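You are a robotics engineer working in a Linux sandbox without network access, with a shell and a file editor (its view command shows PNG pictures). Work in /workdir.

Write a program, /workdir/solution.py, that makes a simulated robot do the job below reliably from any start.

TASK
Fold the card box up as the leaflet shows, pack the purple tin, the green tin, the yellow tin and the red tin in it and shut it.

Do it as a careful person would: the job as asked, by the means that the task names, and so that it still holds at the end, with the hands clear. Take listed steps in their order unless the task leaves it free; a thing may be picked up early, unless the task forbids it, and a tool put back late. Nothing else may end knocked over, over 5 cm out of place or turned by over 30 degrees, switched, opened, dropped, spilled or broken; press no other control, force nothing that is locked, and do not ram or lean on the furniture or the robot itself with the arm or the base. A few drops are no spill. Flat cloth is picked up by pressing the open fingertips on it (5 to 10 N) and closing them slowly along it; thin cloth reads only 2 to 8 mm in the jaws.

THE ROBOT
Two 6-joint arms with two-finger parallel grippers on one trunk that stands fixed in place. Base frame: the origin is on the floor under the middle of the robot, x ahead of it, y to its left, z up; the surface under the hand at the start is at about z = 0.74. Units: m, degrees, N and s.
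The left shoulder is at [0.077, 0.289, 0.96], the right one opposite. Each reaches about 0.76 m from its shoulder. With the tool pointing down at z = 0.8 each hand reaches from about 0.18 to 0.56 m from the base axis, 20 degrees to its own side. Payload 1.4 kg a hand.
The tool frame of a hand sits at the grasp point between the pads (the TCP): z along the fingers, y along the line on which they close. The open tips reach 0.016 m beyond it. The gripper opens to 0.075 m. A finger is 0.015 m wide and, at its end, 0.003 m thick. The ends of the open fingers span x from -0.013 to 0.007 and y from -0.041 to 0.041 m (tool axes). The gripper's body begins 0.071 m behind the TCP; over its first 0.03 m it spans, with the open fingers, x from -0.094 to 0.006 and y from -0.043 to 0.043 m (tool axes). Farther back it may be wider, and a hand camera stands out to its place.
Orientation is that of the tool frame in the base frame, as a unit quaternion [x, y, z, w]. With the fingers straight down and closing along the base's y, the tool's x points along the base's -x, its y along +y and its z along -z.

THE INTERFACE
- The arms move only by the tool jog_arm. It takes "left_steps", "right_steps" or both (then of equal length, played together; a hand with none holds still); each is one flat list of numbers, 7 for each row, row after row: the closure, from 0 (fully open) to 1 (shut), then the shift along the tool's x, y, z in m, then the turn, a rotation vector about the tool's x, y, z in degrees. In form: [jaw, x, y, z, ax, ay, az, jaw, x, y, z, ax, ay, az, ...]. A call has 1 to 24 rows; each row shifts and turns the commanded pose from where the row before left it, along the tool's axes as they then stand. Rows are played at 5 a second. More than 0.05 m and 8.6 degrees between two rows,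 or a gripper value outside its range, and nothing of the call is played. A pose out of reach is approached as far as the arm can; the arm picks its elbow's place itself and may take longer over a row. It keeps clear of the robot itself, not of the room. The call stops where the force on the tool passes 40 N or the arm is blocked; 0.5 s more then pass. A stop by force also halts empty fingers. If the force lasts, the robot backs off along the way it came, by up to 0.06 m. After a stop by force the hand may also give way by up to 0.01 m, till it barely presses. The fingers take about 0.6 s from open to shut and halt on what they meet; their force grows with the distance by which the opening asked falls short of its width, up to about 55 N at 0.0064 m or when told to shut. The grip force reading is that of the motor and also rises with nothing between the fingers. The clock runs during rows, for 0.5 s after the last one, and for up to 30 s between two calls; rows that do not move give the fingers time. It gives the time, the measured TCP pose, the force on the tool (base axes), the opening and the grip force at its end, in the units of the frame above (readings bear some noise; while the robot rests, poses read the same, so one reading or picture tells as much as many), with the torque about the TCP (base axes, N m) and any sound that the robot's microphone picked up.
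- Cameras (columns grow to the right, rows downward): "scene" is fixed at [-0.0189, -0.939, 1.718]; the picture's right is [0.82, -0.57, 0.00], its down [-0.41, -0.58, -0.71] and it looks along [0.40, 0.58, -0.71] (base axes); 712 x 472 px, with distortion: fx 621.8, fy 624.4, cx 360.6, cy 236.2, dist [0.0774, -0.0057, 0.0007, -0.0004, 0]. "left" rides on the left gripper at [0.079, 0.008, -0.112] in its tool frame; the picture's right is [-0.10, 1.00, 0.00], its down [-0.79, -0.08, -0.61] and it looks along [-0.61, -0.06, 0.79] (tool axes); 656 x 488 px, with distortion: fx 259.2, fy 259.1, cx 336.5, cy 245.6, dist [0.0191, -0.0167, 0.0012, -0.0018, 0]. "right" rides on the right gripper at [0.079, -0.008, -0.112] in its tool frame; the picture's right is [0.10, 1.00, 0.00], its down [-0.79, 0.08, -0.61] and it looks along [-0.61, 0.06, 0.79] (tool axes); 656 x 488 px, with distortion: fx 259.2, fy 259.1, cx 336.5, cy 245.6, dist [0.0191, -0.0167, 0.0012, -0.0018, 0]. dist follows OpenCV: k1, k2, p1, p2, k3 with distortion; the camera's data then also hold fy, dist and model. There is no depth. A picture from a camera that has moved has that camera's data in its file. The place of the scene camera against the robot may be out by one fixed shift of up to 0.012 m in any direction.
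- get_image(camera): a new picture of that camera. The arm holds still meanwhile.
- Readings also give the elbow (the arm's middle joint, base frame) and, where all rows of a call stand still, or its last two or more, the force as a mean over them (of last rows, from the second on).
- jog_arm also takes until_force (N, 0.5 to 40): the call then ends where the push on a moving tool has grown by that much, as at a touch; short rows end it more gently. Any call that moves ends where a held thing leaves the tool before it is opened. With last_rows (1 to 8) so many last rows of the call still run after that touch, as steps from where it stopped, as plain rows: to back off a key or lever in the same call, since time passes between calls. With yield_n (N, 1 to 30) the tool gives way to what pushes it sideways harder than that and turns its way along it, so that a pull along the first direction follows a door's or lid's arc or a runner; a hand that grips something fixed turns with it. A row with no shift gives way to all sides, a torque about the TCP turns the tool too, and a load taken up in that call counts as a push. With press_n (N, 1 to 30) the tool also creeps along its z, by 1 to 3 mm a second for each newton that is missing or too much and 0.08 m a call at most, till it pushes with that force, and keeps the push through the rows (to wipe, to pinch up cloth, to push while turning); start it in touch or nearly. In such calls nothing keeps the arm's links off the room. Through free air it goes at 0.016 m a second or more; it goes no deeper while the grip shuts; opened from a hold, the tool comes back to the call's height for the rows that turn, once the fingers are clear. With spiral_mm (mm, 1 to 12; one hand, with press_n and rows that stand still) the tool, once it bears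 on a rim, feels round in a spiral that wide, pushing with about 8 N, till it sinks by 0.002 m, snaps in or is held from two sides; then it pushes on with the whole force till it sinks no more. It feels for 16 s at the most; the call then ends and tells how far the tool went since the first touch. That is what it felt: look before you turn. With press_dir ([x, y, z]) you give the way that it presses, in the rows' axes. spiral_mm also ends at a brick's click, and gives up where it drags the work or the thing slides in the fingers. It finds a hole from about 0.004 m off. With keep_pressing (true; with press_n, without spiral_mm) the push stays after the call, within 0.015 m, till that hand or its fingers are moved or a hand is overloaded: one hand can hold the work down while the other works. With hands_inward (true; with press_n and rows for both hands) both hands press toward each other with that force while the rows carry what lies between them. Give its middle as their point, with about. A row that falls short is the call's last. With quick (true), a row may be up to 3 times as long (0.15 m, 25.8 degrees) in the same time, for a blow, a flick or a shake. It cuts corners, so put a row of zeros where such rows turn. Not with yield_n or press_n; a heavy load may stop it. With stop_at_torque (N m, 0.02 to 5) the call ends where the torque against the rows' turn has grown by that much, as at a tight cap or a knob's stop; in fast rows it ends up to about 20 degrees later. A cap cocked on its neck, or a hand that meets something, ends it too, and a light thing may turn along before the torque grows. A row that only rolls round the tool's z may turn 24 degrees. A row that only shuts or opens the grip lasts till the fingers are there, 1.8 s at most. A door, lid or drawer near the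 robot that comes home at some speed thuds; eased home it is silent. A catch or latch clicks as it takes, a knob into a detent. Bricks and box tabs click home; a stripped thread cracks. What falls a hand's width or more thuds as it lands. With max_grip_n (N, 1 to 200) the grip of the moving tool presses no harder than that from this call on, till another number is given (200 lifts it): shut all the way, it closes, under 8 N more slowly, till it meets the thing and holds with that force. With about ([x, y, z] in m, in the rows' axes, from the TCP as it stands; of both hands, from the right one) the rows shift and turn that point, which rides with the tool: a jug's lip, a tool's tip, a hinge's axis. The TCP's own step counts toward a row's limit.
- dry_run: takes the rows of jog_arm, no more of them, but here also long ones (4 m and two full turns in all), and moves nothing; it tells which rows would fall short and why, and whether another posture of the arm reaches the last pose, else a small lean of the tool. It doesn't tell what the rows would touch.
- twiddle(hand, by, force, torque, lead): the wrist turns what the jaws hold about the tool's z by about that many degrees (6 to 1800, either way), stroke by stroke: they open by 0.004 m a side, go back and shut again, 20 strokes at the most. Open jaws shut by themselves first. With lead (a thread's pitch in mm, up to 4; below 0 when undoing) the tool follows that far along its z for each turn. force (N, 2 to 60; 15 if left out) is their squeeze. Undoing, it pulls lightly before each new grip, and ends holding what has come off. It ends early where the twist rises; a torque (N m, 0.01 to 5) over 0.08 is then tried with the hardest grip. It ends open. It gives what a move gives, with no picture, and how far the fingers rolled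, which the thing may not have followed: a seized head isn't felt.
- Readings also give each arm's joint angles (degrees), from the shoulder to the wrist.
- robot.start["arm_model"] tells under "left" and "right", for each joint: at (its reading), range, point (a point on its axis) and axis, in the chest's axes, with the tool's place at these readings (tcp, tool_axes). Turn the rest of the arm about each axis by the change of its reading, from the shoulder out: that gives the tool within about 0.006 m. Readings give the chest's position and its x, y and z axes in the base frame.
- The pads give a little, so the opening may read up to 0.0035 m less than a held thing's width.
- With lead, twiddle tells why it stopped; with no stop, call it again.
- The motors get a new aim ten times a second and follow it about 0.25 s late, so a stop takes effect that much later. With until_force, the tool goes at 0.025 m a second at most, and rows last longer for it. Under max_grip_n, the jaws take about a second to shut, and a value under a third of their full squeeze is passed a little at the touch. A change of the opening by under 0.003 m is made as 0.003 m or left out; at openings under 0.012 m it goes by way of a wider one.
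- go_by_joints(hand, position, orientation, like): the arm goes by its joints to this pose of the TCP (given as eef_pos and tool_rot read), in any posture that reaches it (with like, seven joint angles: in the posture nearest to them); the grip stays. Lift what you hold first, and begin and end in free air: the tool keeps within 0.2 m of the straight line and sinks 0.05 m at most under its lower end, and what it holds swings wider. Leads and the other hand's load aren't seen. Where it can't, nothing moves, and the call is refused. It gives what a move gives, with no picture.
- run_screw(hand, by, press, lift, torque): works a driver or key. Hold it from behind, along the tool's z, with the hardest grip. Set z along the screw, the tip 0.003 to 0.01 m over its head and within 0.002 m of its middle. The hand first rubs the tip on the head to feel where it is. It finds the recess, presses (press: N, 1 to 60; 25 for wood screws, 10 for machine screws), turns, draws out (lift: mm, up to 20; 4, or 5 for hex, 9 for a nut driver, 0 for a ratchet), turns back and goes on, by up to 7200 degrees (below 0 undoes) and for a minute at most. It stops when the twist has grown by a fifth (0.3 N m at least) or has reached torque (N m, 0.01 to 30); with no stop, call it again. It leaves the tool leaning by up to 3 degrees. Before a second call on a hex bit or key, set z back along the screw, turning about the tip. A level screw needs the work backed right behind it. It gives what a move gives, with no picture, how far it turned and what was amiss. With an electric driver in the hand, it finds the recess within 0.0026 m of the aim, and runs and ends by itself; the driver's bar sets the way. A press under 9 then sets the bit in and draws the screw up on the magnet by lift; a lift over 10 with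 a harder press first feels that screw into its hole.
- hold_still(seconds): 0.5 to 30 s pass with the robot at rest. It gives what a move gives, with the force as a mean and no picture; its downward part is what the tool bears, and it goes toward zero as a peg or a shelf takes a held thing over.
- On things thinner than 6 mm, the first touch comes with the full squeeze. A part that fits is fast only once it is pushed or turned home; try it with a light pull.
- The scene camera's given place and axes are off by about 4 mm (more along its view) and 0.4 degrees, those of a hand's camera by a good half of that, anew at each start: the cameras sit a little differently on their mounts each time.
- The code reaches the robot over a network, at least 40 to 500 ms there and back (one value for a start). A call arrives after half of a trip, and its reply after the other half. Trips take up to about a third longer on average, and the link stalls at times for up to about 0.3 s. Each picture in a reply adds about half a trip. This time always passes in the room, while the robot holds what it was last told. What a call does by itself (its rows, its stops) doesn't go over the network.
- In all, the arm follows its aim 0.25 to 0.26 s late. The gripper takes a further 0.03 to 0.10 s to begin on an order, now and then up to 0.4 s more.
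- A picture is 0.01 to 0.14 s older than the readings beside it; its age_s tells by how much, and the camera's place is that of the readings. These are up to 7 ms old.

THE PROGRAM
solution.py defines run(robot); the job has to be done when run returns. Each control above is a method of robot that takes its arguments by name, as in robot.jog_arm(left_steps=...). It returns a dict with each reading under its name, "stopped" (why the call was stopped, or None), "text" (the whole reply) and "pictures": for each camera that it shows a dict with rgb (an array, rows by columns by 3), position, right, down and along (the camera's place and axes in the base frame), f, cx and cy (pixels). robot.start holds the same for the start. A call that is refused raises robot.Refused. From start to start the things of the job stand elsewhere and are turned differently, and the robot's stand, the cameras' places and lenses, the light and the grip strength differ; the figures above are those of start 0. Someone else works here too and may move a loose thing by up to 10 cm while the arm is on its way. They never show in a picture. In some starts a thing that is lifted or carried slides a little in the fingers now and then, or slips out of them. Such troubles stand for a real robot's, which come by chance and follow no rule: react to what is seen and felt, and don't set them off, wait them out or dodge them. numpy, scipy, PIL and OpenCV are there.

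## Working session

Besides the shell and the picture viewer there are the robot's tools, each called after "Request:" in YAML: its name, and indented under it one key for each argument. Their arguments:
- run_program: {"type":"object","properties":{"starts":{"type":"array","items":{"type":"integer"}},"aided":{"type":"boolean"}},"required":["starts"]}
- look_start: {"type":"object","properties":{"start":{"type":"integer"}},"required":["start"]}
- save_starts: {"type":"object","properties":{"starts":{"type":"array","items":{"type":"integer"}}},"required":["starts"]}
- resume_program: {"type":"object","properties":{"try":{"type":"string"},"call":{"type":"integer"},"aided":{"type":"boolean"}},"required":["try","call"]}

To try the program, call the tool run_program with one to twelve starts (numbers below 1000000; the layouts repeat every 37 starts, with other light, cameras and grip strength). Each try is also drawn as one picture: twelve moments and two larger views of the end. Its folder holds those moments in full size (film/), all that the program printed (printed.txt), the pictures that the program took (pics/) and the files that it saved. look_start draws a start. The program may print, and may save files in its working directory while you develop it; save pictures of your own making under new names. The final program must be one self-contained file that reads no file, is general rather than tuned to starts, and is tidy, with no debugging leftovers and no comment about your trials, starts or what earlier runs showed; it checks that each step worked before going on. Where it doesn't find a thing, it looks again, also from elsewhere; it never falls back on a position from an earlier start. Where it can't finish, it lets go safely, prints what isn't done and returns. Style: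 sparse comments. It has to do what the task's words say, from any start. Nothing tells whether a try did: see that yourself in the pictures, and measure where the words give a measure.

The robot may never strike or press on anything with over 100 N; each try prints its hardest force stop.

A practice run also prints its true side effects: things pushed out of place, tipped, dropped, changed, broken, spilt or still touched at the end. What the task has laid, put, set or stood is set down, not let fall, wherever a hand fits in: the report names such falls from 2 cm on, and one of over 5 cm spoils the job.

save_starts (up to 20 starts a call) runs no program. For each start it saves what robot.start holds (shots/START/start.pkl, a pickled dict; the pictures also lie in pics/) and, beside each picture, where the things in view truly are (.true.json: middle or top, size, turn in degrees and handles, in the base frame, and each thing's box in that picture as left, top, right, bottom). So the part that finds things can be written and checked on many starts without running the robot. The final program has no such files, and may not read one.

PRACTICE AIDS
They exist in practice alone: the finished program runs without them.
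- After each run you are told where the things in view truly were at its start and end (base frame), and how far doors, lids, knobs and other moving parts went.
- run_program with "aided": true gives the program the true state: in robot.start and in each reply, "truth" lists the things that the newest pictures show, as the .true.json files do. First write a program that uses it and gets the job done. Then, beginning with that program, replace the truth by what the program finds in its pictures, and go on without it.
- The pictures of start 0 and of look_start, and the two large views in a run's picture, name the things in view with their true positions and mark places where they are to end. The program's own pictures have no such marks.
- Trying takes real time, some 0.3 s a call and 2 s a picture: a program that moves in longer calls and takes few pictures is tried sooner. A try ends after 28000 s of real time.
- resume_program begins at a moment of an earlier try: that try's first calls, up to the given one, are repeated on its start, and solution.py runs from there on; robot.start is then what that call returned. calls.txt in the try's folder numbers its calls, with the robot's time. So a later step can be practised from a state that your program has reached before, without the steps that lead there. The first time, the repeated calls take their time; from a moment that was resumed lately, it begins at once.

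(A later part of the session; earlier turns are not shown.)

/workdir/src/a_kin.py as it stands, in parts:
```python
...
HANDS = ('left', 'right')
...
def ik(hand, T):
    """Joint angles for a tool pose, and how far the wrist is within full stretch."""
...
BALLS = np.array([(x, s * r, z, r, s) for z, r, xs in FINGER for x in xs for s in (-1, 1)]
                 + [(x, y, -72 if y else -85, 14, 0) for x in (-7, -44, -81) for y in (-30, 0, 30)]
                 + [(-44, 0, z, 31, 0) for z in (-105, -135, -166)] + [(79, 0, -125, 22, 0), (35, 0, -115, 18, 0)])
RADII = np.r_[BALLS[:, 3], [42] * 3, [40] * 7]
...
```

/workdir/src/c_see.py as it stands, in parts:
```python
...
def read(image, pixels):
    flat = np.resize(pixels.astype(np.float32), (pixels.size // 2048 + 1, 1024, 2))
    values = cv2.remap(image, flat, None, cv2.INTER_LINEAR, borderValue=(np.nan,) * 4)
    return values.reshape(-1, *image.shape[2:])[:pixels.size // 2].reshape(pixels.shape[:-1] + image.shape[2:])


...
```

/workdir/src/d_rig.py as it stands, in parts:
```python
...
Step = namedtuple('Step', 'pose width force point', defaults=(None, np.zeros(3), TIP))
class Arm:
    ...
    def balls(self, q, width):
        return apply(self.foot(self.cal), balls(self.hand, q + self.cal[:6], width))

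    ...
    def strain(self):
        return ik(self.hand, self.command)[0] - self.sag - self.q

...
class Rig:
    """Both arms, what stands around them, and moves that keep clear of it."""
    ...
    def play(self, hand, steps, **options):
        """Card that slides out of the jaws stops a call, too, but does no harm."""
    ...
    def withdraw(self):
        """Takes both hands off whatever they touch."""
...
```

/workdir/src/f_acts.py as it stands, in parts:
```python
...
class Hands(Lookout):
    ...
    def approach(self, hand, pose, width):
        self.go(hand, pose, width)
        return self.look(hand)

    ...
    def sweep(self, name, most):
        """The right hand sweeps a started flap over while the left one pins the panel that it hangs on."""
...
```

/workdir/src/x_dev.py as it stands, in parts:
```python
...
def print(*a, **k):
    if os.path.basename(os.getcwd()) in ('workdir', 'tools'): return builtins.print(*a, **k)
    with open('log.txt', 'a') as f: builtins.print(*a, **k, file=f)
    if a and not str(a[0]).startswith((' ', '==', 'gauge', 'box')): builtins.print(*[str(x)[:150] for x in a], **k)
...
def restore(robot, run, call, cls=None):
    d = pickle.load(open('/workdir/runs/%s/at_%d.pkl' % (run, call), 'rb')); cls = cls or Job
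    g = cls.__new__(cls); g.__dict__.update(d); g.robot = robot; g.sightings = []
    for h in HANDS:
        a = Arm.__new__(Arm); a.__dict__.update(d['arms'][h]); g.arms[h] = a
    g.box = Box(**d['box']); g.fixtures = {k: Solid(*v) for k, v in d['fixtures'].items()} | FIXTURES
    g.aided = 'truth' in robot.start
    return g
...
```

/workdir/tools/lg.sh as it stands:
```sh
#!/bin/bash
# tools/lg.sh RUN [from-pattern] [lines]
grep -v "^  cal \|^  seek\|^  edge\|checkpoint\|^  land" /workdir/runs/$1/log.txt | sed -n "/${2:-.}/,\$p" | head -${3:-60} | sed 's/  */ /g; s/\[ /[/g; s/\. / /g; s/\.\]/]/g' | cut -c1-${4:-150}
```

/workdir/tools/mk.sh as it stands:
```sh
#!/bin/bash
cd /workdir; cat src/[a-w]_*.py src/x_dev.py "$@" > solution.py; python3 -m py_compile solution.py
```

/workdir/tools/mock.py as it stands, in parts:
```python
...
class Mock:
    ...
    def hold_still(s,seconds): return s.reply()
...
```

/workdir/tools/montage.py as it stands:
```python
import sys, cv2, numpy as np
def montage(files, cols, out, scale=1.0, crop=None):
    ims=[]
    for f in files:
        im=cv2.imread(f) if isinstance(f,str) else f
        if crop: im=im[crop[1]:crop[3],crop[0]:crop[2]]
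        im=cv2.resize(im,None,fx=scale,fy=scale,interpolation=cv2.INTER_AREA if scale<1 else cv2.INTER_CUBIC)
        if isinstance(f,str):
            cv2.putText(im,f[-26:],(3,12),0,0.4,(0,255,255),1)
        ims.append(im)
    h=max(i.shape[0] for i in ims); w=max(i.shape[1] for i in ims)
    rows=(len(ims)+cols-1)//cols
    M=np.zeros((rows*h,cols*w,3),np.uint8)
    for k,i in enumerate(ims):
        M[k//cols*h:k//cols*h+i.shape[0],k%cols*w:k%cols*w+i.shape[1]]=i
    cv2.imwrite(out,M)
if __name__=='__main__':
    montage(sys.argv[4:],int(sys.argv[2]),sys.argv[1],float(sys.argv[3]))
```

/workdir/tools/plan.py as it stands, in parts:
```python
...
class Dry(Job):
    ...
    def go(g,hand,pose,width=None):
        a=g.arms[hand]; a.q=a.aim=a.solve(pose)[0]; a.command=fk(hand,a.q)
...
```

```bash
cd /workdir; tools/lg.sh 071_start14 . 120; echo; tools/lg.sh 071_start31 . 90
```

```text
gauge [-7.9 -7.3 0 0 0 -0.7] {'purple': [2.0, 2.0], 'green': [2.0, 0.0], 'yellow': [2.0, 1.0], 'red': [2.0, 3.0]}
box [412 -70] -5 top [[259.0, -479.0], [635.0, 266.0]]
== fold the far side
 plan start the far side 1.37 cost 0.20 right
 v 0 facing 1 cant 12 most 32
 look #47 right 62/63 fix [1.4 -1.9 1.7] d(-2 2 0.0) 
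 u -21.8 [72 72 71 71 70 69 67 66] d(-1 2 -0.1) fs=48
 inspect #65 right 95/100 42/44 fix [2.9 1.7 1.1] d(-3 0 -0.2) fs=23/21
== fold the far side
 plan fold the far side 1.16 cost 0.59 work 1.32 hold 1.50 gap 1.16
 v [-50] facing [-1] lean [-15] cant [20] wide [1]
 look #67 right 72/75 fix [-0 0 1.5] d(-4 0 0.2) 
 hold left [-33 -8 1] tilt 0 [2 2 -25]
 lag right 0 [6 1 7] [-9 -1 0]
 lag right 2 [6 2 6] [-5 1 3]
 lag right 4 [1 2 7] [-7 1 3]
 lag right 14 [-4 -2 -8] [-3 6 -12]
 lag right 16 [-3 -1 -7] [-3 6 -12]
 over d(-4 0 0.2) fs=144 fbe=-20 ffe=-20
 inspect #93 left 92/118 25/33 fix [-2.6 2.7 0.3] d(-1 -2 0.2) fs=79/81 ffe=0/-7 fbe=0/-7
== fold the near side
 plan start the near side 1.50 cost 0.00 right
 v 0 facing -1 cant 0 most 32
 look #96 right 41/47 fix [-0.6 -0.9 0.2] d(-1 -2 0.1) ffe=0/-7
 u -17.2 [64 64 64 63 62 62 61 60] d(-4 -1 0.2) ns=44 fbe=-7 ffe=-7
 inspect #116 right 152/164 41/43 fix [-8.6 -3.9 -0.2] d(1 2 0.1) ns=18/19 fs=77/81 ffe=0/-7 fbe=0/-7
== fold the near side
 plan fold the near side 0.99 cost 0.93 work 1.50 hold 1.34 gap 0.99
 v [50] facing [-1] lean [-15] cant [-10] wide [1]
 look #118 right 75/75 fix [2 3.2 0.1] d(-1 0 0.6) fs=77/81 fbe=0/-7
 hold left [-18 59 4] tilt 45 [-6 0 -25]
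 lag right 0 [-7 -4 0] [5 1 3]
 lag right 2 [-6 -5 1] [3 -1 5]
 lag right 8 [8 3 1] [8 -0 -3]
 lag right 10 [6 5 3] [8 1 -2]
 lag right 14 [4 5 -2] [6 1 -22]
 lag right 16 [3 5 -6] [9 2 -29]
 lag right 18 [3 5 -6] [11 4 -26]
 over d(3 2 3.7) ns=139 nbe=-9 nfe=-9 fs=81 fbe=-7 ffe=-7
 inspect #145 right 150/162 71/76 fix [6.2 -1.6 -0.3] d(-2 0 0.3) ns=78/78 fs=77/81 ffe=0/-7 fbe=0/-7
== fold the near front ear
 plan fold the near front ear 1.25 cost 0.07 work 1.25 hold 1.50 gap 2.66
 tilt [42] swing [0] cant [0]
 look #147 left 105/123 fix [-2.1 2.3 -0.9] d(-1 -2 0.1) fs=77/81 ffe=0/-7 fbe=0/-7
 hold right [1 -113 2] tilt 0 [-2 -0 -20]
 over d(-1 -2 0.1) ns=82 nfe=148 fs=81 fbe=-7
 inspect #171 left 95/116 19/23 fix [0.1 -2.7 0.1] d(-1 0 0.3) nfe=81/80 fbe=0/-7
== fold the far front ear
 plan fold the far front ear 1.26 cost 0.07 work 1.26 hold 1.50 gap 1.94
 tilt [42] swing [0] cant [0]
 look #173 left 93/136 fix [2.1 2.1 -0.9] d(-2 -2 0.7) fs=77/81 ffe=0/-7 fbe=0/-7
 hold right [29 -117 1] tilt 0 [-1 -2 -21]
 over d(-2 -2 0.8) fbe=-7 ffe=149
 inspect #200 left 153/178 19/23 fix [-1.8 -3.3 -0.8] d(-1 0 0.4) ffe=88/80
== fold the front wall
 plan start the top 0.76 cost 0.43 left
 v 47 facing -1 cant 0 most 22
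 look #202 left 115/146 fix [-2.6 -0.1 0.9] d(0 0 0.2) ffe=88/80
 u -10.5 [70 66 66 65 65 64] d(0 1 0.1) nfe=94 inner=16 top=14 ffe=80
 inspect #220 left 166/218 29/32 fix [0.1 2.4 -0.5] d(1 1 0.7) front=-0/-0 top=2/0 inner=1/0 ffe=86/80
== fold the front wall
 plan start the top 0.77 cost 0.43 left
 v 47 facing -1 cant 0 most 22
 look #222 left 116/132 fix [-1.5 0.1 0.4] d(0 0 0.1) ffe=86/80
 u -9.3 [67 65 64 64 64 60] d(-1 2 -0.1) nfe=90 inner=17 top=12 ffe=80
 inspect #241 left 112/153 28/28 fix [1.9 5.8 1 ] d(-2 -3 0.1) front=-1/-0 top=2/1 inner=2/2 ffe=84/80
== fold the front wall
 plan start the top 0.73 cost 0.43 left
 v 47 facing -1 cant 0 most 22
 look #243 left 124/143 fix [-3.4 -3.5 1.1] d(0 -0 0.2) ffe=84/80
 u -8.2 [70 64 64 64 64 63] d(0 1 0.2) nfe=91 inner=17 top=13 ffe=80
 inspect #262 left 125/166 32/33 fix [3.5 5.2 0.2] d(-2 -4 0.6) front=-0/-0 top=2/1 inner=2/3
== fold the front wall
 plan start the top 0.96 cost 0.63 left
 v 47 facing -1 cant -12 most 22
 look #264 left 104/130 fix [-4.1 -5 0.9] d(-0 -0 0.0) 
 u -10.8 [67 67 66 66 65 65] d(-0 3 0.0) nfe=98 inner=20 top=14
 inspect #282 left 121/166 28/31 fix [2.4 6.9 0.1] d(-2 -4 0.3) front=-1/-0 top=3/0 inner=3/5
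== fold the front wall
 arrange -1.12 -> -0.03 ('right', 'near side', array([380., -104]), 0)
 plan slide the box 1.50 cost 0.00 right
 look #285 right 71/74 fix [-1.7 -6.6 0.1] d(0 2 0.4) fbe=0/-7
 inspect #292 right 184/190 fix [4.9 3.6 -0.1] d(-0 1 0.1) fbe=0/-7
 plan press the tabs home 1.17 cost 0.88 work 1.17 hold 1.49 gap 1.25
 plan fold the front wall 1.06 cost 0.44 work 1.06 hold 1.45 gap 1.37
 v [15] facing [-1] cant [-12] [-45]
 look #294 left 164/232 fix [-2.8 0.3 -0.7] d(2 1 0.1) inner=2/5 fbe=0/-7
 hold right [-17 -66 2] tilt 0 [-1 -2 -27]
 lag left 4 [-1 -10 1] [4 -14 -9]
 lag left 6 [-7 -13 5] [-3 -12 -2]
 lag left 8 [-7 1 -6] [-2 -9 -6]
 lag left 10 [7 15 -10] [1 0 3]
 lag left 12 [5 6 -5] [-1 -0 2]
 lag left 38 [-8 1 -3] [-3 1 -1]
 lag left 40 [-16 -0 -11] [-6 -2 -4]
 rolled w 0.0 d(1 -4 0.6) ns=85 nfe=84 inner=27 top=-0 fbe=-7
 look #333 right 35/82 fix [-3 -2.3 1.5] d(-6 -2 2.4) front=90/1 top=60/-0 inner=120/27 nfe=90/84 fs=89/79 ffe=90/80 fbe=0/-7
fold the front wall: the right hand felt nothing under it
 inspect right no fit
 inspect #351 left 55/148 15/82 fix [-0.5 -2.7 1.1] d(-8 -1 3.3) front=89/1 top=95/-0 inner=89/27 ns=89/79 nfe=90/78 fs=88/80 ffe=90/67
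 inspect #353 right 31/105 5/68 fix [0.9 -3.4 0.7] d(-9 0 -0.2) front=86/1 top=95/-0 inner=89/27 ns=90/79 nfe=90/78 fs=91/80 ffe=90/67 fbe=0/-7
 inspect #355 right 65/175 22/84 fix [-3 -3.8 0.2] d(-8 0 1.9) front=99/1 top=95/-0 inner=89/27 ns=91/79 nfe=90/78 fs=88/80 ffe=90/67 fbe=0/-7
NOT DONE fold the front wall could not make out the box

 route right lack 1.73 [0.7 -0.82]
gauge [1.8 12.7 0 0 0 1.9] {'purple': [-1.0, 0.0], 'green': [2.0, 0.0], 'yellow': [-2.0, -1.0], 'red': [2.0, 1.0]}
box [398 -126] -10 top [[212.0, -456.0], [601.0, 233.0]]
== fold the far side
 plan start the far side 1.50 cost 0.00 right
 v 0 facing 1 cant 0 most 32
 look #45 right 46/47 fix [2.5 0.8 2 ] d(-3 -0 0.0) 
 u -17.4 [65 64 64 64 63 62 61 60] d(-2 -0 0.0) fs=44
 inspect #65 right 94/127 44/44 fix [1.5 2.1 1.1] d(-2 -2 0.7) fs=18/18
== fold the far side
 plan fold the far side 1.03 cost 0.43 work 1.17 hold 1.24 gap 1.03
 v [-30] facing [-1] lean [-15] cant [10] wide [1]
 look #67 right 64/65 fix [0.3 1.7 2.1] d(-3 -2 0.3) 
 hold left [-31 13 4] tilt 0 [1 2 -25]
STOP right stopped in row 6 (left hand): the force on the tool passed its limit at 40 N (the readings are from after the stop) (forearm on the other a
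fold the far side: the right arm was stopped
 inspect left no fit
 inspect #87 left 82/107 43/43 fix [2.4 -4 2.4] d(-4 -0 0.8) fs=20/18
== fold the far side
 plan fold the far side 1.01 cost 0.47 work 1.06 hold 1.50 gap 1.01
 v [-10] facing [-1] lean [-15] cant [20] wide [1]
 look #89 right 58/58 fix [-3.9 4.4 2.6] d(-1 -2 -0.1) 
 hold left [-24 -2 4] tilt 12 [4 4 -24]
 lag right 0 [40 -5 5] [-1 -0 2]
fold the far side: the right hand is held up
 inspect #109 left 98/146 31/33 fix [0.4 -1.5 1.1] d(-1 1 0.6) fs=9/9
== fold the far side
 plan fold the far side 1.08 cost 0.57 work 1.11 hold 1.50 gap 1.08
 v [-30] facing [-1] lean [-15] cant [20] wide [1]
 look #111 right 56/54 fix [-1.2 3.8 2.2] d(-1 -0 -0.2) 
 hold left [-26 -6 2] tilt 12 [5 2 -26]
 lag right 0 [3 -12 5] [-9 -1 1]
 lag right 2 [3 -12 4] [-10 -3 2]
 lag right 4 [1 -8 2] [-9 -2 1]
 lag right 6 [8 -1 5] [-8 -2 0]
 lag right 16 [-4 2 -5] [-5 7 -18]
 over d(-1 -0 -0.3) fs=148 fbe=-32 ffe=-32
 inspect #137 left 147/209 46/69 fix [-1.6 -1.1 0.5] d(2 0 0.3) fs=90/82 ffe=0/-14 fbe=0/-14
== fold the near side
 plan start the near side 1.50 cost 0.00 right
 v 0 facing -1 cant 0 most 32
 look #140 right 34/47 fix [-5 -2.4 -0.2] d(5 3 0.1) fs=90/82 ffe=0/-14 fbe=0/-14
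 u -1.2 [56 39 14] d(2 3 0.1) fs=82 fbe=-14
 inspect #153 right 102/137 38/39 fix [-4.1 -1.3 -1 ] d(4 2 -0.0) ns=2/-0 fs=86/82 ffe=0/-14 fbe=0/-14
== fold the near side
 plan start the near side 1.50 cost 0.00 right
 v 0 facing -1 cant 0 most 32
 look #155 right 35/47 fix [0.1 -0.6 0.9] d(4 2 -0.2) fs=86/82 fbe=0/-14
 u -12.8 [69 55 30] d(3 2 -0.2) fs=82 fbe=-14 ffe=-14
 inspect #168 right 104/136 38/37 fix [3.1 1.1 -0.5] d(1 2 0.4) ns=3/0 ffe=0/-14 fbe=0/-14
== fold the near side
 plan start the near side 1.50 cost 0.00 right
 v 0 facing -1 cant 0 most 32
 look #170 right 35/45 fix [-1 -0.4 0.7] d(2 1 -0.1) ffe=0/-14 fbe=0/-14
 u -16.2 [61 60 60 60 59 59 58 57] d(-2 2 -0.1) ns=42 fbe=-14 ffe=-14
 inspect #188 right 98/135 32/32 fix [-2.3 1.5 0.6] d(-0 1 0.1) ns=16/16 ffe=0/-14 fbe=0/-14
== fold the near side
 plan fold the near side 0.99 cost 0.93 work 1.50 hold 1.32 gap 0.99
 v [50] facing [-1] lean [-15] cant [-10] wide [1]
 look #190 right 66/73 fix [-1.5 2.7 0.5] d(1 -1 -0.2) fbe=0/-14
 hold left [-12 65 2] tilt 45 [-3 2 -27]
 lag right 0 [-6 -8 -2] [2 -1 3]
 lag right 4 [7 -4 2] [4 -2 3]
 lag right 6 [10 0 1] [6 -0 -2]
 lag right 16 [-4 0 -4] [8 -0 -20]
 over d(6 1 2.7) ns=150 nbe=-41 nfe=-41 fbe=-14 ffe=-14
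 inspect #217 right 114/182 19/44 fix [3.8 -4 0.1] d(2 2 -0.1) ns=71/82 nfe=0/-19 nbe=0/-19 ffe=0/-14 fbe=0/-14
 inspect #219 right 125/174 28/44 fix [5.4 -1.5 -0.1] d(2 0 -0.2) ns=83/82 nfe=0/-19 nbe=0/-19 ffe=0/-14 fbe=0/-14
== fold the near front ear
 plan fold the near front ear 1.26 cost 0.07 work 1.26 hold 1.50 gap 3.56
 tilt [42] swing [0] cant [0]
 look #221 left 98/133 fix [2 1.7 -0.9] d(1 -1 0.2) nfe=0/-19 nbe=0/-19 ffe=0/-14 fbe=0/-14
 hold right [32 -112 2] tilt 0 [4 -1 -21]
 lag left 0 [1 -7 -2] [2 -1 -1]
 over d(3 -1 0.0) nbe=-19 nfe=149 fs=82 fbe=-14
 inspect #245 left 135/180 18/23 fix [2.1 -3.1 -1.1] d(1 3 0.3) nfe=79/78 nbe=0/-19 fs=79/82 ffe=0/-14
== fold the far front ear
 plan fold the far front ear 1.42 cost 0.27 work 1.42 hold 1.50 gap 2.50
 tilt [42] swing [12] cant [0]
 look #247 left 79/113 fix [2.7 4.9 1.5] d(-1 -2 0.2) nbe=0/-19 ffe=0/-14
 hold right [27 -116 2] tilt 0 [-0 -1 -20]
 lag left 0 [-11 3 -19] [-3 -2 -11]
fold the far front ear: the left hand is held up
 inspect #263 left 105/151 7/23 fix [-0.1 -3.4 1.6] d(-2 -0 0.6) nbe=0/-19 fs=69/69 ffe=68/-12 fbe=0/-12
 inspect #265 left 51/92 8/12 fix [6.4 -4 -0.2] d(-8 0 0.4) nbe=0/-19 fs=77/69 ffe=-2/-12 fbe=0/-12
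== fold the far front ear
 plan fold the far front ear 1.07 cost 0.27 work 1.07 hold 1.50 gap 2.85
 tilt [42] swing [12] cant [0]
 look #268 left 73/117 fix [-4.5 6.9 1.8] d(-7 -3 -1.1) nbe=0/-19 fs=74/69 ffe=0/-12
 hold right [-1 -111 2] tilt 0 [-1 4 -23]
```

```bash
cd /workdir; ls runs/071_start31 | grep -v "see_\|at_"; sed -n 60,85p runs/071_start31/calls.txt | cut -c1-260; ls tools; cat tools/lib.py; cat tools/ed.py
```

```text
calls.txt
film
film.png
log.txt
pics
printed.txt
solution.py
60 148.6 s jog_arm
61 150.5 s jog_arm
62 150.6 s get_image
63 153.3 s jog_arm
64 159.5 s jog_arm
65 159.6 s get_image
66 168.0 s jog_arm
67 168.1 s get_image
68 172.5 s jog_arm
69 177.3 s jog_arm
70 178.9 s jog_arm
71 180.1 s jog_arm
72 181.3 s jog_arm
73 182.5 s jog_arm
74 183.7 s jog_arm
75 184.9 s jog_arm
76 186.1 s jog_arm
77 187.3 s jog_arm
78 189.1 s jog_arm
79 190.4 s jog_arm
80 191.8 s jog_arm
81 193.0 s jog_arm
82 195.0 s jog_arm
83 198.0 s jog_arm
84 202.2 s jog_arm
85 202.3 s get_image
dev.py
ed.py
fits.py
lg.sh
lib.py
maps.py
mk.sh
mock.py
montage.py
plan.py
see.py
smoke.py
surv.py
import sys; sys.path.insert(0,'/workdir/tools')
import glob, pickle, time
from dev import loadpic, truth, boxpose
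from montage import montage
for _f in sorted(glob.glob('/workdir/src/[a-x]_*.py')): exec(compile(open(_f).read(),_f,'exec'))
def startdata(s):
    st=pickle.load(open(f'/workdir/shots/{s}/start.pkl','rb')); c,a=boxpose(truth(s))
    return st, shift(c[0]*1000,c[1]*1000,TABLE)@rz(np.degrees(a))
def startview(st,cam):
    B={h:balls(h,ik(h,tool_pose(st,h))[0],75) for h in HANDS}; o=[cam,OTHER[cam]] if cam in HANDS else HANDS
    return View(st['pictures'][cam],camera_pose(st['pictures'][cam]),np.vstack([B[h] for h in o]))
def draw(view,box=None,camera=None,text='',scale=1):
    im=view.lens['rgb'][:,:,::-1].copy(); im[np.isnan(view.free)]//=2; im[np.isnan(view.free),0]+=50
    im=cv2.resize(im,None,fx=scale,fy=scale,interpolation=cv2.INTER_CUBIC)
    if box is not None:
        o=view.outline(box,view.pose if camera is None else camera)
        for p,op in zip(o.pixels[o.seen],o.open[o.seen]): cv2.circle(im,tuple(((p+.5)*scale*16-8).astype(int)),20,(0,255,0) if op else (255,255,0),-1,cv2.LINE_AA,4)
    cv2.putText(im,text,(3,18),0,0.6,(0,255,255),2); return im
"""from ed import *; sub('f', old, new)"""
import glob
def path(k): return glob.glob('/workdir/src/%s_*.py'%k)[0]
def sub(k,a,b,n=1):
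    s=open(path(k)).read(); assert s.count(a)==n or (n==0 and a in s),(k,s.count(a),a[:70]); open(path(k),'w').write(s.replace(a,b))
def cut(k,a,b,new):
    s=open(path(k)).read(); i=s.index(a); j=s.index(b,i+1) if b else len(s); open(path(k),'w').write(s[:i]+new+s[j:])
```

```bash
cd /workdir
cat > tmp/r.py <<'E'
def run(robot):
    g = restore(robot, '071_start31', 65)
    old = Rig.call
    def call(g, name, **a):
        r = old(g, name, **a)
        if name == 'jog_arm':
            B = [g.arms[h].balls(g.arms[h].links, g.arms[h].width) for h in HANDS]
            D = cdist(*B) - RADII[:, None] - RADII
            i, j = np.unravel_index(D.argmin(), D.shape)
            print('  #', g.calls, list(a)[0], len(list(a.values())[0]) // 7, 'gap %.0f' % D.min(), i - len(BALLS), j - len(BALLS), [g.arms[h].force.round().tolist() for h in HANDS], [g.arms[h].strain.round(1).tolist() for h in HANDS])
            if r['stopped'] or g.calls == 66: print('  ', r['text'][:900]); print('  ', [g.arms[h].q.round(1).tolist() for h in HANDS])
            if r['stopped']: old(g, 'get_image', camera='scene'); old(g, 'get_image', camera='left'); old(g, 'get_image', camera='right')
        return r
    Rig.call = call
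    try:
        list(g.sweep('far side', 160))
    except Trouble as t:
        print(t)
        g.withdraw()
    for h in HANDS:
        arm = g.arms[h]
        print('  before', h, (ik(h, arm.command)[0] - arm.q).round(2), arm.sag.round(2))
        T = arm.command
        t0 = robot.hold_still(seconds=0.5)['time']
        try:
            r = g.call('go_by_joints', hand=h, position=list(T[:3, 3] / 1000), orientation=list(Rotation.from_matrix(T[:3, :3]).as_quat()))
            print('  ', r['text'][:300], r['time'] - t0)
        except robot.Refused as e:
            print('  refused', e)
        print('  after', h, (ik(h, arm.command)[0] - arm.q).round(2))
        g.play(h, [Step(arm.goal)] * 3)
        print('  after', h, (ik(h, arm.command)[0] - arm.q).round(2))
E
tools/mk.sh tmp/r.py
```

```text
(no output)
```

Request:
resume_program:
  try: "071_start31"
  call: 65
  aided: true

```text
start 31: the program ran to its end; ended at 206 s after 31 calls; force stops 0; side effects: none; picture: runs/072_start31/film.png
truly, at the start (base frame, m): card box middle [0.394, -0.138, 0.741], turned 168.0 degrees; purple tin middle [0.28, 0.181, 0.75], turned 63.0 degrees; card box inside top [0.394, -0.14, 0.743], turned 168.0 degrees; green tin middle [0.373, 0.153, 0.75], turned -109.0 degrees; yellow tin middle [0.284, 0.063, 0.75], turned 9.0 degrees; red tin middle [0.506, 0.162, 0.75], turned -29.0 degrees; card box right side middle [0.285, -0.115, 0.741], turned to 0.0 degrees (shut 90.0, open 0.0); card box right back ear middle [0.261, -0.224, 0.741], turned to 0.0 degrees (shut 90.0, open 0.0); card box right front ear middle [0.309, -0.005, 0.741], turned to -0.0 degrees (shut 90.0, open 0.0); card box back wall middle [0.371, -0.248, 0.741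], turned to -0.0 degrees (shut 90.0, open 0.0); card box front wall middle [0.418, -0.028, 0.741], turned to -0.0 degrees (shut 90.0, open 0.0); card box wall top middle [0.424, 0.0, 0.741], turned to -0.0 degrees (shut 90.0, open 0.0); card box inner wall middle [0.43, 0.028, 0.741], turned to -0.0 degrees (shut 90.0, open 0.0); card box left side middle [0.504, -0.162, 0.741], turned to 0.0 degrees (shut 90.0, open 0.0); card box right lid wing middle [0.248, -0.335, 0.741], turned to 0.0 degrees (shut 90.0, open 0.0); card box left back ear middle [0.48, -0.271, 0.741], turned to 0.0 degrees (shut 90.0, open 0.0)
truly, at the end (base frame, m): card box middle [0.396, -0.138, 0.742], turned 168.0 degrees; purple tin middle [0.28, 0.181, 0.75], turned 63.0 degrees; card box inside top [0.395, -0.139, 0.743], turned 168.0 degrees; green tin middle [0.373, 0.153, 0.75], turned -109.0 degrees; yellow tin middle [0.284, 0.063, 0.75], turned 9.0 degrees; red tin middle [0.506, 0.162, 0.75], turned -29.0 degrees; card box left side middle [0.484, -0.157, 0.767], turned to 80.5 degrees (shut 90.0, open 0.0); card box right side middle [0.286, -0.114, 0.742], turned to 0.0 degrees (shut 90.0, open 0.0); card box front wall middle [0.42, -0.028, 0.742], turned to 0.0 degrees (shut 90.0, open 0.0); card box left back ear middle [0.464, -0.267, 0.766], turned to -7.9 degrees (shut 90.0, open 0.0); card box right front ear middle [0.311, -0.004, 0.742], turned to 0.0 degrees (shut 90.0, open 0.0); card box wall top middle [0.426, 0.0, 0.742], turned to -0.0 degrees (shut 90.0, open 0.0); card box back wall middle [0.372, -0.247, 0.742], turned to 0.0 degrees (shut 90.0, open 0.0); card box left front ear middle [0.512, -0.049, 0.766], turned to -7.9 degrees (shut 90.0, open 0.0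); card box right back ear middle [0.262, -0.223, 0.742], turned to 0.0 degrees (shut 90.0, open 0.0); card box inner wall middle [0.432, 0.028, 0.742], turned to -0.0 degrees (shut 90.0, open 0.0)
truly, parts that move: card box right side turns from 90 (shut) to 0 (open) degrees: 0 at the start, 0 to 0 on the way, 0 at the end; card box right back ear turns from 90 (shut) to 0 (open) degrees: 0 at the start, 0 to 0 on the way, 0 at the end; card box right front ear turns from 90 (shut) to 0 (open) degrees: -0 at the start, -0 to -0 on the way, 0 at the end; card box back wall turns from 90 (shut) to 0 (open) degrees: -0 at the start, -0 to -0 on the way, 0 at the end; card box front wall turns from 90 (shut) to 0 (open) degrees: -0 at the start, -0 to -0 on the way, 0 at the end; card box wall top turns from 90 (shut) to 0 (open) degrees: -0 at the start, -0 to -0 on the way, -0 at the end; card box inner wall turns from 90 (shut) to 0 (open) degrees: -0 at the start, -0 to -0 on the way, -0 at the end; card box left side turns from 90 (shut) to 0 (open) degrees: 0 at the start, 0 to 145 on the way, 80.5 at the end
```

```bash
cd /workdir; cat runs/072_start31/log.txt | cut -c1-260
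```

```text
  plan fold the far side 1.03 cost 0.43 work 1.17 hold 1.24 gap 1.03
  v [-30.] facing [-1] lean [-15] cant [10] wide [1]
  # 66 right_steps 13 gap 425 -16 -2 [[-0.0, -0.0, -0.0], [2.0, 1.0, -0.0]] [[-0.0, -0.2, 0.1, 0.2, 0.3, -0.3], [-0.1, 0.1, 0.3, 0.3, -0.8, -0.2]]
   time: 165.7
left_eef_pos: [0.2879, 0.3233, 0.9586]
left_tool_rot: [-0.017, 1.0, 0.002, 0.015]
left_wrist_force: [0.5, 0.1, -0.2]
left_mean force: [0.33, 0.16, 0.09]
left_moment: [0.01, 0.0, -0.02]
left_grip_width: 0.0751
left_gripper_force: 0.0
left_joint angles: [-5.1, -1.2, 0.0, 110.3, 69.1, 90.1, -3.2]
left_elbow: [0.0749, 0.301, 1.224]
right_eef_pos: [0.5082, -0.1895, 0.8071]
right_tool_rot: [0.78, 0.598, -0.024, -0.183]
right_wrist_force: [-1.8, -0.4, 1.0]
right_mean force: [-2.45, -0.6, 0.2]
right_moment: [-0.03, -0.04, 0.04]
right_grip_width: 0.0751
right_gripper_force: 0.0
right_joint angles: [3.2, 61.8, 0.0, 55.5, 77.3, 74.4, 106.2]
right_elbow: [0.3121, -0.286, 1.0849]
right joints allow a turn about the tool's z of: [10.0, -40.0]
chest position: [-0.0001, -0.0, 0.9602]
chest axes: [[1.0, 0.0, 0.0], [0.0, 1.0, 0.0], [0.0, 0.0, 1.0]]
   [[5.1, -1.2, 110.4, 69.1, -0.1, 3.2], [3.2, 61.7, 55.6, 77.2, -15.7, 106.2]]
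  look #67 right 64/65 fix [0.3 1.9 2. ] d(-3 -2 0.4) 
  # 68 left_steps 21 gap 61 1 5 [[3.0, -4.0, -0.0], [1.0, -0.0, -1.0]] [[0.3, 1.1, -1.5, 1.0, -0.4, 0.6], [-0.1, 0.1, 0.2, 0.2, -0.6, 0.0]]
  # 69 left_steps 5 gap 65 -21 -56 [[-0.0, 0.0, -1.0], [2.0, 0.0, -1.0]] [[0.0, -0.4, 1.2, -0.9, -0.4, 0.3], [-0.1, -0.0, 0.4, 0.0, -0.5, 0.2]]
  # 70 left_steps 3 gap 64 -21 -56 [[3.0, -4.0, -1.0], [1.0, 0.0, -0.0]] [[-0.0, -0.7, 1.7, -1.4, -0.5, 0.3], [-0.1, -0.0, 0.4, 0.1, -0.5, 0.2]]
  # 71 left_steps 3 gap 64 -21 -56 [[0.0, 0.0, -1.0], [1.0, 0.0, -1.0]] [[-0.0, -0.3, 1.1, -0.9, -0.4, 0.3], [-0.1, -0.0, 0.3, 0.1, -0.5, 0.2]]
  # 72 left_steps 3 gap 63 0 -20 [[2.0, -3.0, -1.0], [2.0, -0.0, -0.0]] [[-0.0, -0.5, 1.5, -1.2, -0.5, 0.3], [-0.1, -0.0, 0.3, 0.1, -0.5, 0.2]]
  # 73 left_steps 3 gap 64 0 -20 [[3.0, -4.0, -4.0], [2.0, 0.0, -0.0]] [[0.0, -0.3, 1.4, -1.4, -0.4, 0.3], [-0.1, 0.0, 0.2, 0.2, -0.5, 0.1]]
  # 74 left_steps 3 gap 63 0 -20 [[1.0, -1.0, -6.0], [1.0, 0.0, -0.0]] [[-0.0, -0.1, 1.4, -1.6, -0.4, 0.3], [-0.1, 0.0, 0.2, 0.2, -0.5, 0.1]]
  land left -5 F -0.9 -> -6.1 [-0.  -2.   0.8]
  # 75 left_steps 3 gap 62 0 -20 [[2.0, -2.0, -22.0], [1.0, 0.0, -0.0]] [[-0.0, 0.9, 2.1, -1.0, 3.1, -0.0], [-0.1, 0.0, 0.2, 0.2, -0.5, 0.1]]
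  # 76 left_steps 3 gap 63 0 -20 [[4.0, -2.0, -25.0], [2.0, 0.0, -0.0]] [[0.1, 1.1, 2.4, -2.7, 2.6, 0.4], [-0.1, 0.0, 0.2, 0.2, -0.5, 0.1]]
  hold left [-30.  12.   4.] tilt 0 [  4.  -2. -25.]
  # 77 right_steps 7 gap 46 -21 -30 [[4.0, -2.0, -24.0], [-8.0, -0.0, 1.0]] [[0.1, 0.9, 2.8, -3.0, 2.6, 0.4], [0.1, -0.4, 0.6, 4.3, -0.7, -0.7]]
  # 78 right_steps 3 gap 41 -21 -38 [[5.0, -2.0, -25.0], [-7.0, 1.0, 1.0]] [[0.1, 0.9, 2.8, -3.0, 2.6, 0.4], [0.1, -0.2, 0.1, 4.8, -0.7, -0.6]]
   lag right 0 [6. 0. 4.] [-7. -0.  1.]
  # 79 right_steps 3 gap 34 -21 -44 [[4.0, -2.0, -24.0], [-7.0, 1.0, 2.0]] [[0.1, 1.2, 2.2, -2.7, 2.6, 0.4], [0.0, -0.6, 0.5, 3.0, -1.0, -0.4]]
   lag right 2 [6. 0. 4.] [-7. -0.  2.]
  # 80 right_steps 3 gap 36 -21 -50 [[1.0, 4.0, -25.0], [-6.0, 1.0, 2.0]] [[0.2, 1.4, 1.5, -2.3, 2.7, 0.4], [0.1, -0.8, 0.8, 2.1, -1.2, -0.4]]
  # 81 right_steps 3 gap 41 -21 -44 [[-1.0, 3.0, -25.0], [-7.0, 2.0, -0.0]] [[0.2, 1.7, 0.9, -1.9, 2.7, 0.4], [0.2, -0.3, 0.3, 2.7, -1.4, -0.5]]
  # 82 right_steps 3 gap 48 -21 -44 [[0.0, 2.0, -25.0], [-7.0, 4.0, 0.0]] [[0.2, 1.7, 0.9, -1.9, 2.7, 0.4], [0.1, -0.4, 0.9, 3.7, -1.7, -0.8]]
   lag right 8 [-9. -3. -1.] [-8.  2.  0.]
  # 83 right_steps 3 gap 40 -21 -44 [[-0.0, 2.0, -25.0], [-7.0, 2.0, 0.0]] [[0.2, 1.8, 0.8, -1.8, 2.7, 0.4], [0.0, -0.2, 0.5, 4.6, -0.5, -0.9]]
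  # 84 right_steps 3 gap 35 -21 -38 [[1.0, 2.0, -26.0], [-6.0, -1.0, -0.0]] [[0.2, 1.8, 0.8, -1.8, 2.7, 0.4], [0.1, -0.4, 0.7, 3.3, 0.3, -0.4]]
  # 85 right_steps 3 gap 34 -21 -38 [[0.0, 4.0, -26.0], [-5.0, 2.0, -8.0]] [[0.2, 1.6, 1.2, -2.1, 2.8, 0.5], [0.2, 0.5, 0.5, 2.1, 0.7, -0.2]]
  # 86 right_steps 3 gap 31 -21 -38 [[1.0, 3.0, -25.0], [-5.0, 4.0, -15.0]] [[0.2, 1.5, 1.3, -2.2, 2.8, 0.5], [0.3, 1.3, 0.0, 2.0, 1.3, 0.2]]
   lag right 16 [-4. -0. -7.] [ -5.   3. -15.]
  # 87 right_steps 2 gap 31 -21 -38 [[1.0, 3.0, -25.0], [-3.0, 3.0, -14.0]] [[0.2, 1.6, 1.2, -2.1, 2.8, 0.5], [0.3, 1.2, 0.3, 2.3, 1.7, 0.1]]
   lag right 18 [-4. -0. -6.] [ -3.   3. -14.]
  over d(-3 -2 0.2) fs=145 fbe=-23 ffe=-23
  # 89 right_steps 12 gap 28 0 -20 [[1.0, 2.0, -26.0], [-1.0, -1.0, 1.0]] [[0.2, 1.6, 1.2, -2.1, 2.8, 0.5], [0.0, -0.4, -0.3, 1.1, 0.4, -0.4]]
  # 90 left_steps 3 gap 33 -21 -56 [[1.0, -1.0, 0.0], [-0.0, -1.0, 2.0]] [[-0.0, -0.8, 1.0, 0.1, 0.3, 0.1], [-0.0, -0.3, -0.2, 0.1, 0.3, -0.4]]
  before left [ 0.06 -0.31  0.44  0.1   0.1   0.08] [ 0.06  0.51 -0.57  0.04 -0.16 -0.05]
   time: 201.5
left_eef_pos: [0.3684, -0.1214, 0.7945]
left_tool_rot: [0.902, 0.431, 0.008, 0.02]
left_wrist_force: [0.6, 0.1, 1.7]
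left_moment: [-0.01, 0.02, 0.04]
left_grip_width: 0.05
left_gripper_force: 0.0
left_joint angles: [58.5, 73.4, 0.0, 30.4, 73.8, 90.6, -70.5]
left_elbow: [0.202, 0.0671, 1. 0.8000000000000114
  after left [ 0.04 -0.68  1.92 -0.89  0.21  0.21]
  # 92 left_steps 3 gap 35 -21 -62 [[-2.0, 4.0, 1.0], [-1.0, -0.0, 1.0]] [[-0.1, -1.0, 0.9, -0.6, 0.2, 0.1], [-0.0, -0.4, -0.0, 0.0, 0.3, -0.4]]
  after left [ 0.   -0.54  0.37 -0.53  0.08  0.03]
  before right [-0.07 -0.49  0.11  0.24  0.28 -0.38] [-0.05 -0.12  0.14  0.19 -0.05  0.01]
   time: 204.6
left_eef_pos: [0.366, -0.1175, 0.7891]
left_tool_rot: [0.903, 0.43, 0.006, 0.011]
left_wrist_force: [3.4, -4.0, -0.8]
left_moment: [0.04, -0.04, -0.02]
left_grip_width: 0.05
left_gripper_force: 0.0
left_joint angles: [58.5, 73.4, 0.0, 31.8, 73.5, 90.6, -70.5]
left_elbow: [0.202, 0.0669,  0.799999999999983
  after right [-0.12 -0.38 -0.05  0.3   0.29 -0.42]
  # 94 right_steps 3 gap 35 -21 -62 [[-2.0, 4.0, 1.0], [-1.0, 0.0, 1.0]] [[-0.1, -1.0, 1.0, -0.6, 0.2, 0.1], [-0.1, -0.3, -0.1, 0.0, 0.3, -0.4]]
  after right [-0.11 -0.39  0.01  0.24  0.29 -0.42]
```

```bash
cd /workdir; cat > tmp/r.py <<'E'
def run(robot):
    g = restore(robot, '071_start31', 65)
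    print('  ', robot.start['text'][:1200])
    for h in HANDS: g.arms[h].read(robot.start)
    B = [g.arms[h].balls(g.arms[h].q, g.arms[h].width) for h in HANDS]
    D = cdist(*B) - RADII[:, None] - RADII
    i, j = np.unravel_index(D.argmin(), D.shape)
    print('  gap %.0f' % D.min(), i - len(BALLS), j - len(BALLS), B[0][i], B[1][j])
    print('  ', B[0][-15:].round(), B[1][-15:].round())
    for c in ('scene', 'left', 'right'): g.call('get_image', camera=c)
    pickle.dump({h: (g.arms[h].q, g.arms[h].cal) for h in HANDS}, open('q.pkl', 'wb'))
E
tools/mk.sh tmp/r.py
```

```text
(no output)
```

Request:
resume_program:
  try: "071_start31"
  call: 77
  aided: false

```text
start 31: the program ran to its end; ended at 188 s after 3 calls; force stops 0; side effects: tin box is still touched; picture: runs/073_start31/film.png
truly, at the start (base frame, m): card box middle [0.394, -0.138, 0.741], turned 168.0 degrees; purple tin middle [0.28, 0.181, 0.75], turned 63.0 degrees; card box inside top [0.394, -0.14, 0.743], turned 168.0 degrees; green tin middle [0.373, 0.153, 0.75], turned -109.0 degrees; yellow tin middle [0.284, 0.063, 0.75], turned 9.0 degrees; red tin middle [0.506, 0.162, 0.75], turned -29.0 degrees; card box right side middle [0.285, -0.115, 0.741], turned to 0.0 degrees (shut 90.0, open 0.0); card box right back ear middle [0.261, -0.224, 0.741], turned to 0.0 degrees (shut 90.0, open 0.0); card box right front ear middle [0.309, -0.005, 0.741], turned to -0.0 degrees (shut 90.0, open 0.0); card box back wall middle [0.371, -0.248, 0.741], turned to -0.0 degrees (shut 90.0, open 0.0); card box front wall middle [0.418, -0.028, 0.741], turned to -0.0 degrees (shut 90.0, open 0.0); card box wall top middle [0.424, 0.0, 0.741], turned to -0.0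 degrees (shut 90.0, open 0.0); card box inner wall middle [0.43, 0.028, 0.741], turned to -0.0 degrees (shut 90.0, open 0.0); card box left side middle [0.504, -0.162, 0.741], turned to 0.0 degrees (shut 90.0, open 0.0); card box right lid wing middle [0.248, -0.335, 0.741], turned to 0.0 degrees (shut 90.0, open 0.0); card box left back ear middle [0.48, -0.271, 0.741], turned to 0.0 degrees (shut 90.0, open 0.0)
truly, at the end (base frame, m): card box middle [0.396, -0.138, 0.741], turned 168.0 degrees; purple tin middle [0.28, 0.181, 0.75], turned 63.0 degrees; card box inside top [0.396, -0.14, 0.743], turned 168.0 degrees; green tin middle [0.373, 0.153, 0.75], turned -109.0 degrees; yellow tin middle [0.284, 0.063, 0.75], turned 9.0 degrees; red tin middle [0.506, 0.162, 0.75], turned -29.0 degrees; card box right side middle [0.286, -0.114, 0.741], turned to 0.0 degrees (shut 90.0, open 0.0); card box front wall middle [0.42, -0.028, 0.742], turned to 0.0 degrees (shut 90.0, open 0.0); card box right front ear middle [0.31, -0.004, 0.742], turned to 0.0 degrees (shut 90.0, open 0.0); card box wall top middle [0.426, 0.0, 0.742], turned to -0.0 degrees (shut 90.0, open 0.0); card box back wall middle [0.372, -0.248, 0.741], turned to 0.0 degrees (shut 90.0, open 0.0); card box left side middle [0.504, -0.162, 0.75], turned to 18.3 degrees (shut 90.0, open 0.0); card box right back ear middle [0.263, -0.223, 0.742], turned to 0.0 degrees (shut 90.0, open 0.0); card box inner wall middle [0.432, 0.028, 0.742], turned to -0.0 degrees (shut 90.0, open 0.0); card box left back ear middle [0.48, -0.271, 0.749], turned to 0.0 degrees (shut 90.0, open 0.0); card box right lid wing middle [0.249, -0.334, 0.741], turned to 0.0 degrees (shut 90.0, open 0.0)
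truly, parts that move: card box right side turns from 90 (shut) to 0 (open) degrees: 0 at the start, 0 to 0 on the way, 0 at the end; card box right back ear turns from 90 (shut) to 0 (open) degrees: 0 at the start, 0 to 0 on the way, 0 at the end; card box right front ear turns from 90 (shut) to 0 (open) degrees: -0 at the start, -0 to -0 on the way, 0 at the end; card box back wall turns from 90 (shut) to 0 (open) degrees: -0 at the start, -0 to -0 on the way, 0 at the end; card box front wall turns from 90 (shut) to 0 (open) degrees: -0 at the start, -0 to -0 on the way, 0 at the end; card box wall top turns from 90 (shut) to 0 (open) degrees: -0 at the start, -0 to -0 on the way, -0 at the end; card box inner wall turns from 90 (shut) to 0 (open) degrees: -0 at the start, -0 to -0 on the way, -0 at the end; card box left side turns from 90 (shut) to 0 (open) degrees: 0 at the start, 0 to 18.3 on the way, 18.3 at the end
```

```bash
cd /workdir; cat runs/073_start31/log.txt | cut -c1-260 | head -32; ls runs/073_start31/pics | head; sed -n 76,80p runs/071_start31/calls.txt; grep -n STOP runs/071_start31/log.txt | cut -c1-400
```

```text
   time: 187.3
left_eef_pos: [0.3631, -0.117, 0.7545]
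left_tool_rot: [0.904, 0.428, 0.001, 0.007]
left_wrist_force: [0.2, -3.2, 26.1]
left_mean force: [-0.93, -1.99, 25.8]
left_moment: [0.47, 0.44, 0.05]
left_grip_width: 0.05
left_gripper_force: 0.1
left_joint angles: [58.6, 75.0, 0.0, 36.5, 67.7, 90.0, -70.7]
left_elbow: [0.203, 0.0651, 1.029]
right_eef_pos: [0.2699, -0.3326, 0.9621]
right_tool_rot: [0.016, 0.999, 0.027, -0.025]
right_wrist_force: [0.4, -0.2, -0.3]
right_mean force: [0.75, 0.13, -0.27]
right_moment: [0.03, 0.02, -0.03]
right_grip_width: 0.0751
right_gripper_force: 0.1
right_joint angles: [-9.3, -0.3, 0.0, 109.6, 74.0, 87.4, -7.5]
right_elbow: [0.079, -0.3032, 1.224]
left joints allow a turn about the tool's z of: [40.0, -10.0]
chest position: [-0.0004, -0.0, 0.9602]
chest axes: [[1.0, 0.0, 0.0003], [0.0, 1.0, 0.0], [-0.0003, 0.0, 1.0]]
  gap 61 1 -15 [ 374.03429725 -181.24891891  956.26032595] [ 355.45651931 -280.19460298 1011.69353392]
   [[ 345. -138.  857.]
 [ 346. -138.  887.]
 [ 346. -139.  918.]
 [ 427.  -45.  877.]
 [ 397.  -78.  867.]
 [ 374. -181.  917.]
 [ 374. -181.  956.]
 [ 347. -140.  992.]
 [ 324. -105. 1009.]
105_scene.json
105_scene.png
106_left.json
106_left.png
107_right.json
107_right.png
76 186.1 s jog_arm
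77 187.3 s jog_arm
78 189.1 s jog_arm
79 190.4 s jog_arm
80 191.8 s jog_arm
43:STOP right stopped in row 6 (left hand): the force on the tool passed its limit at 40 N (the readings are from after the stop) (forearm on the other arm); the commanded pose is now the measured one
```

```bash
cd /workdir
cat tools/maps.py tools/plan.py
```

```text
"""python3 tools/maps.py ACT [yaws]: merit of an act over box x (rows) and y (columns)."""
exec(open('/workdir/tools/lib.py').read())
import builtins
print=lambda *a,**k:None
S={'near side':86,'far side':86}; FE=S|{'near front ear':88,'far front ear':88}; F={k:90 for k in FE}|LATCHED; T=F|{'near back ear':88,'far back ear':88}; W=T|{'near wing':100,'far wing':100}; K=W|{'tuck':64,'back':29}
ACTS=dict(pNS=({},lambda g:g.pry('near side',LENGTHS['near side'],family('near side')+('base',),[-25,0,25])),
 pFS=({},lambda g:g.pry('far side',LENGTHS['far side'],family('far side')+('base',),[-25,0,25])),
 NS=({'near side':19},lambda g:g.sweep('near side',148)),FS=({'far side':19},lambda g:g.sweep('far side',148)),
 NFE=(S,lambda g:g.fold_ear('near front ear',152)),FFE=(S|{'near front ear':88},lambda g:g.fold_ear('far front ear',152)),
 pF=(FE,lambda g:g.pry('top',60,ROLL[:3],[-47,-15,0,15,47])),F=(FE|dict(top=6,inner=6),lambda g:g.roll_front()),
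 NBE=(F,lambda g:g.fold_ear('near back ear',152)),FBE=(F|{'near back ear':88},lambda g:g.fold_ear('far back ear',152)),
 B=(T,lambda g:g.fold_back()),flat=(T|{'back':29},lambda g:g.press_flat()),
 pNW=(T,lambda g:g.pry('near wing',LENGTHS['near wing'],('near wing','lid'),[-25,0,25])),pFW=(T,lambda g:g.pry('far wing',LENGTHS['far wing'],('far wing','lid'),[-25,0,25])),
 NW=(T|{'near wing':19},lambda g:g.sweep('near wing',174)),FW=(T|{'near wing':100,'far wing':19},lambda g:g.sweep('far wing',174)),
 pT=(W,lambda g:g.pry('tuck',LENGTHS['tuck'],('tuck','lid'),[-25,0,25])),TK=(W|{'tuck':19},lambda g:g.sweep('tuck',112)),
 B2=(W|{'tuck':64},lambda g:g.fold_back()),L=(K,lambda g:g.shut()))
def job(x,y,yaw,angles,lf=200):
    g=Job(type('R',(),{'start':ST})); g.box=Box(shift(x,y,TABLE)@rz(yaw),dict(angles)); g.fixtures.update(leaflet=leaflet_solid(shift(x+lf,y-80,TABLE)),wall=wall_solid(min(y-480,-443))); g.top=np.array([(0,-900),(900,900)]); return g
ST=startdata(1)[0]
def value(act,x,y,yaw):
    g=job(x,y,yaw,ACTS[act][0])
    try: next(ACTS[act][1](g)); return min(g.merits)
    except Unreachable: return None
if __name__=='__main__':
    XS,YS=range(470,289,-30),range(80,-241,-40)
    if sys.argv[1]=='why':
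        print=builtins.print; Job.explain=9
        value(sys.argv[2],*map(float,sys.argv[3:6])); sys.exit()
    for act in sys.argv[1].split(','):
        yaws=[int(a) for a in sys.argv[2:]] or [-15,0,15]; t=time.time()
        out=[]
        for x in XS:
            out.append('%d '%x+'|'.join(''.join('.' if v is None else 'x' if v<-1 else '-' if v<0 else str(min(int(v*10),9)) for v in [value(act,x,y,yaw) for y in YS]) for yaw in yaws))
        builtins.print(act,'y 80..-240 yaws',yaws,'%.1fs'%((time.time()-t)/len(XS)/len(YS)/len(yaws))); builtins.print('\n'.join(out),flush=True)
"""Planning only: python3 tools/plan.py [-v] starts..."""
exec(open('/workdir/tools/lib.py').read())
ROOM=pickle.load(open('/workdir/tmp/leaflets.pkl','rb'))
import builtins
class Dry(Job):
    verbose=False
    def __init__(g,s):
        st,B=startdata(s); Job.__init__(g,type('R',(),{'start':st})); g.box=Box(B); L,(near,left,right)=ROOM[s]; T=truth(s); g.log=[]
        if s==26: L=shift(642,-75,TABLE)
        left=round((left-22)/50)*50+22 if s not in(26,24,19) else right+745; near=near if near>100 else 120 if s==12 else 170
        g.top=np.array([(near,left-745),(L[0,3],left)]); g.fixtures.update(leaflet=leaflet_solid(L),wall=wall_solid(left-765))
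        g.tins={c:np.array(T[c+' tin']['centre'])*1000-[0,0,10] for c in HUES}
        for h in HANDS: g.go(h,shift(280,330*SIDE[h],960)@DOWN)
    def go(g,hand,pose,width=None):
        a=g.arms[hand]; a.q=a.aim=a.solve(pose)[0]; a.command=fk(hand,a.q)
    def park(g,hand): g.go(hand,shift(280,330*SIDE[hand],960)@DOWN)
    def play(g,hand,steps,**k): g.arms[hand].width=54; g.go(hand,steps[-1].pose)
    def follow(g,hand,steps): pass
    def land(g,hand,pose,point=None): g.go(hand,pose); return 0
    def look(g,hand): return np.eye(4)
    def inspect(g,*a): pass
    def spot(g,hand,colour,place): return place
    def checkpoint(g,n): pass
    def planned(g,what,score,cost,text):
        if getattr(g,'quiet',0): return
        g.log.append((what,score,cost))
        if g.verbose: builtins.print('  plan',what,'%.2f cost %.2f'%(score,cost),text)
    def until(g,what,done,act,check,tries=4):
        for _ in range(2):
            if done(): break
            B=g.box.pose; n=len(g.log); g.arrange(act)
            if g.box.pose is not B: g.log[n:]=[('-> %.0f,%.0f,%.0f'%(*g.box.pose[:2,3],yaw_of(g.box.pose)),-2,0)]
            n=len(g.log)
            try: list(act())
            except Unreachable as e:
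                if g.verbose: builtins.print(e)
                g.log[n:]=[(what,-1,0)]; g.busy.clear(); g.fake(what)
    def fake(g,what):
        A=g.box.angles; n=what.split('the ')[1]
        if n=='front wall': A.update(dict(top=6,inner=6) if A['top']<1 else LATCHED|{e+k:90 for e in('near ','far ') for k in('side','front ear')})
        elif n=='back wall': A['back']=29
        elif n=='lid flat': A['back']=3
        elif n=='lid': A.update(back=88,lid=94)
        elif 'tin' in n: g.tins[n[:-4]]=apply(g.box.pose,[*SPOTS[n[:-4]],3])
        elif 'ear' in n: A[n]=88
        else: A[n]=19 if A[n]<8 else 86 if 'side' in n else 100 if 'wing' in n else 64
def code(what):
    if what[0]=='-': return what.replace(' ','')
    w=what.split(); return ('p' if w[0]=='start' else '')+''.join(x[0] for x in w[2:]).upper()
def report(s,g):
    B=startdata(s)[1]
    builtins.print('%2d %3.0f %4.0f %3.0f lf%3.0f |'%(s,B[0,3],B[1,3],yaw_of(B),g.top[1,0]-B[0,3]),' '.join('%s%s'%(code(w),'' if sc==-2 else '!' if sc<0 else ':%.1f'%sc+('c%.1f'%c if c>1 else '')) for w,sc,c in g.log if sc<0.3 or c>1.6),flush=True)
if __name__=='__main__':
    args=sys.argv[1:]; Dry.verbose='-v' in args
    if not Dry.verbose: print=lambda *a,**k:None
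    else: Dry.explain=0.3
    for s in [int(a) for a in args if a!='-v']:
        g=Dry(s)
        for step in g.steps(): step()
        report(s,g)
```

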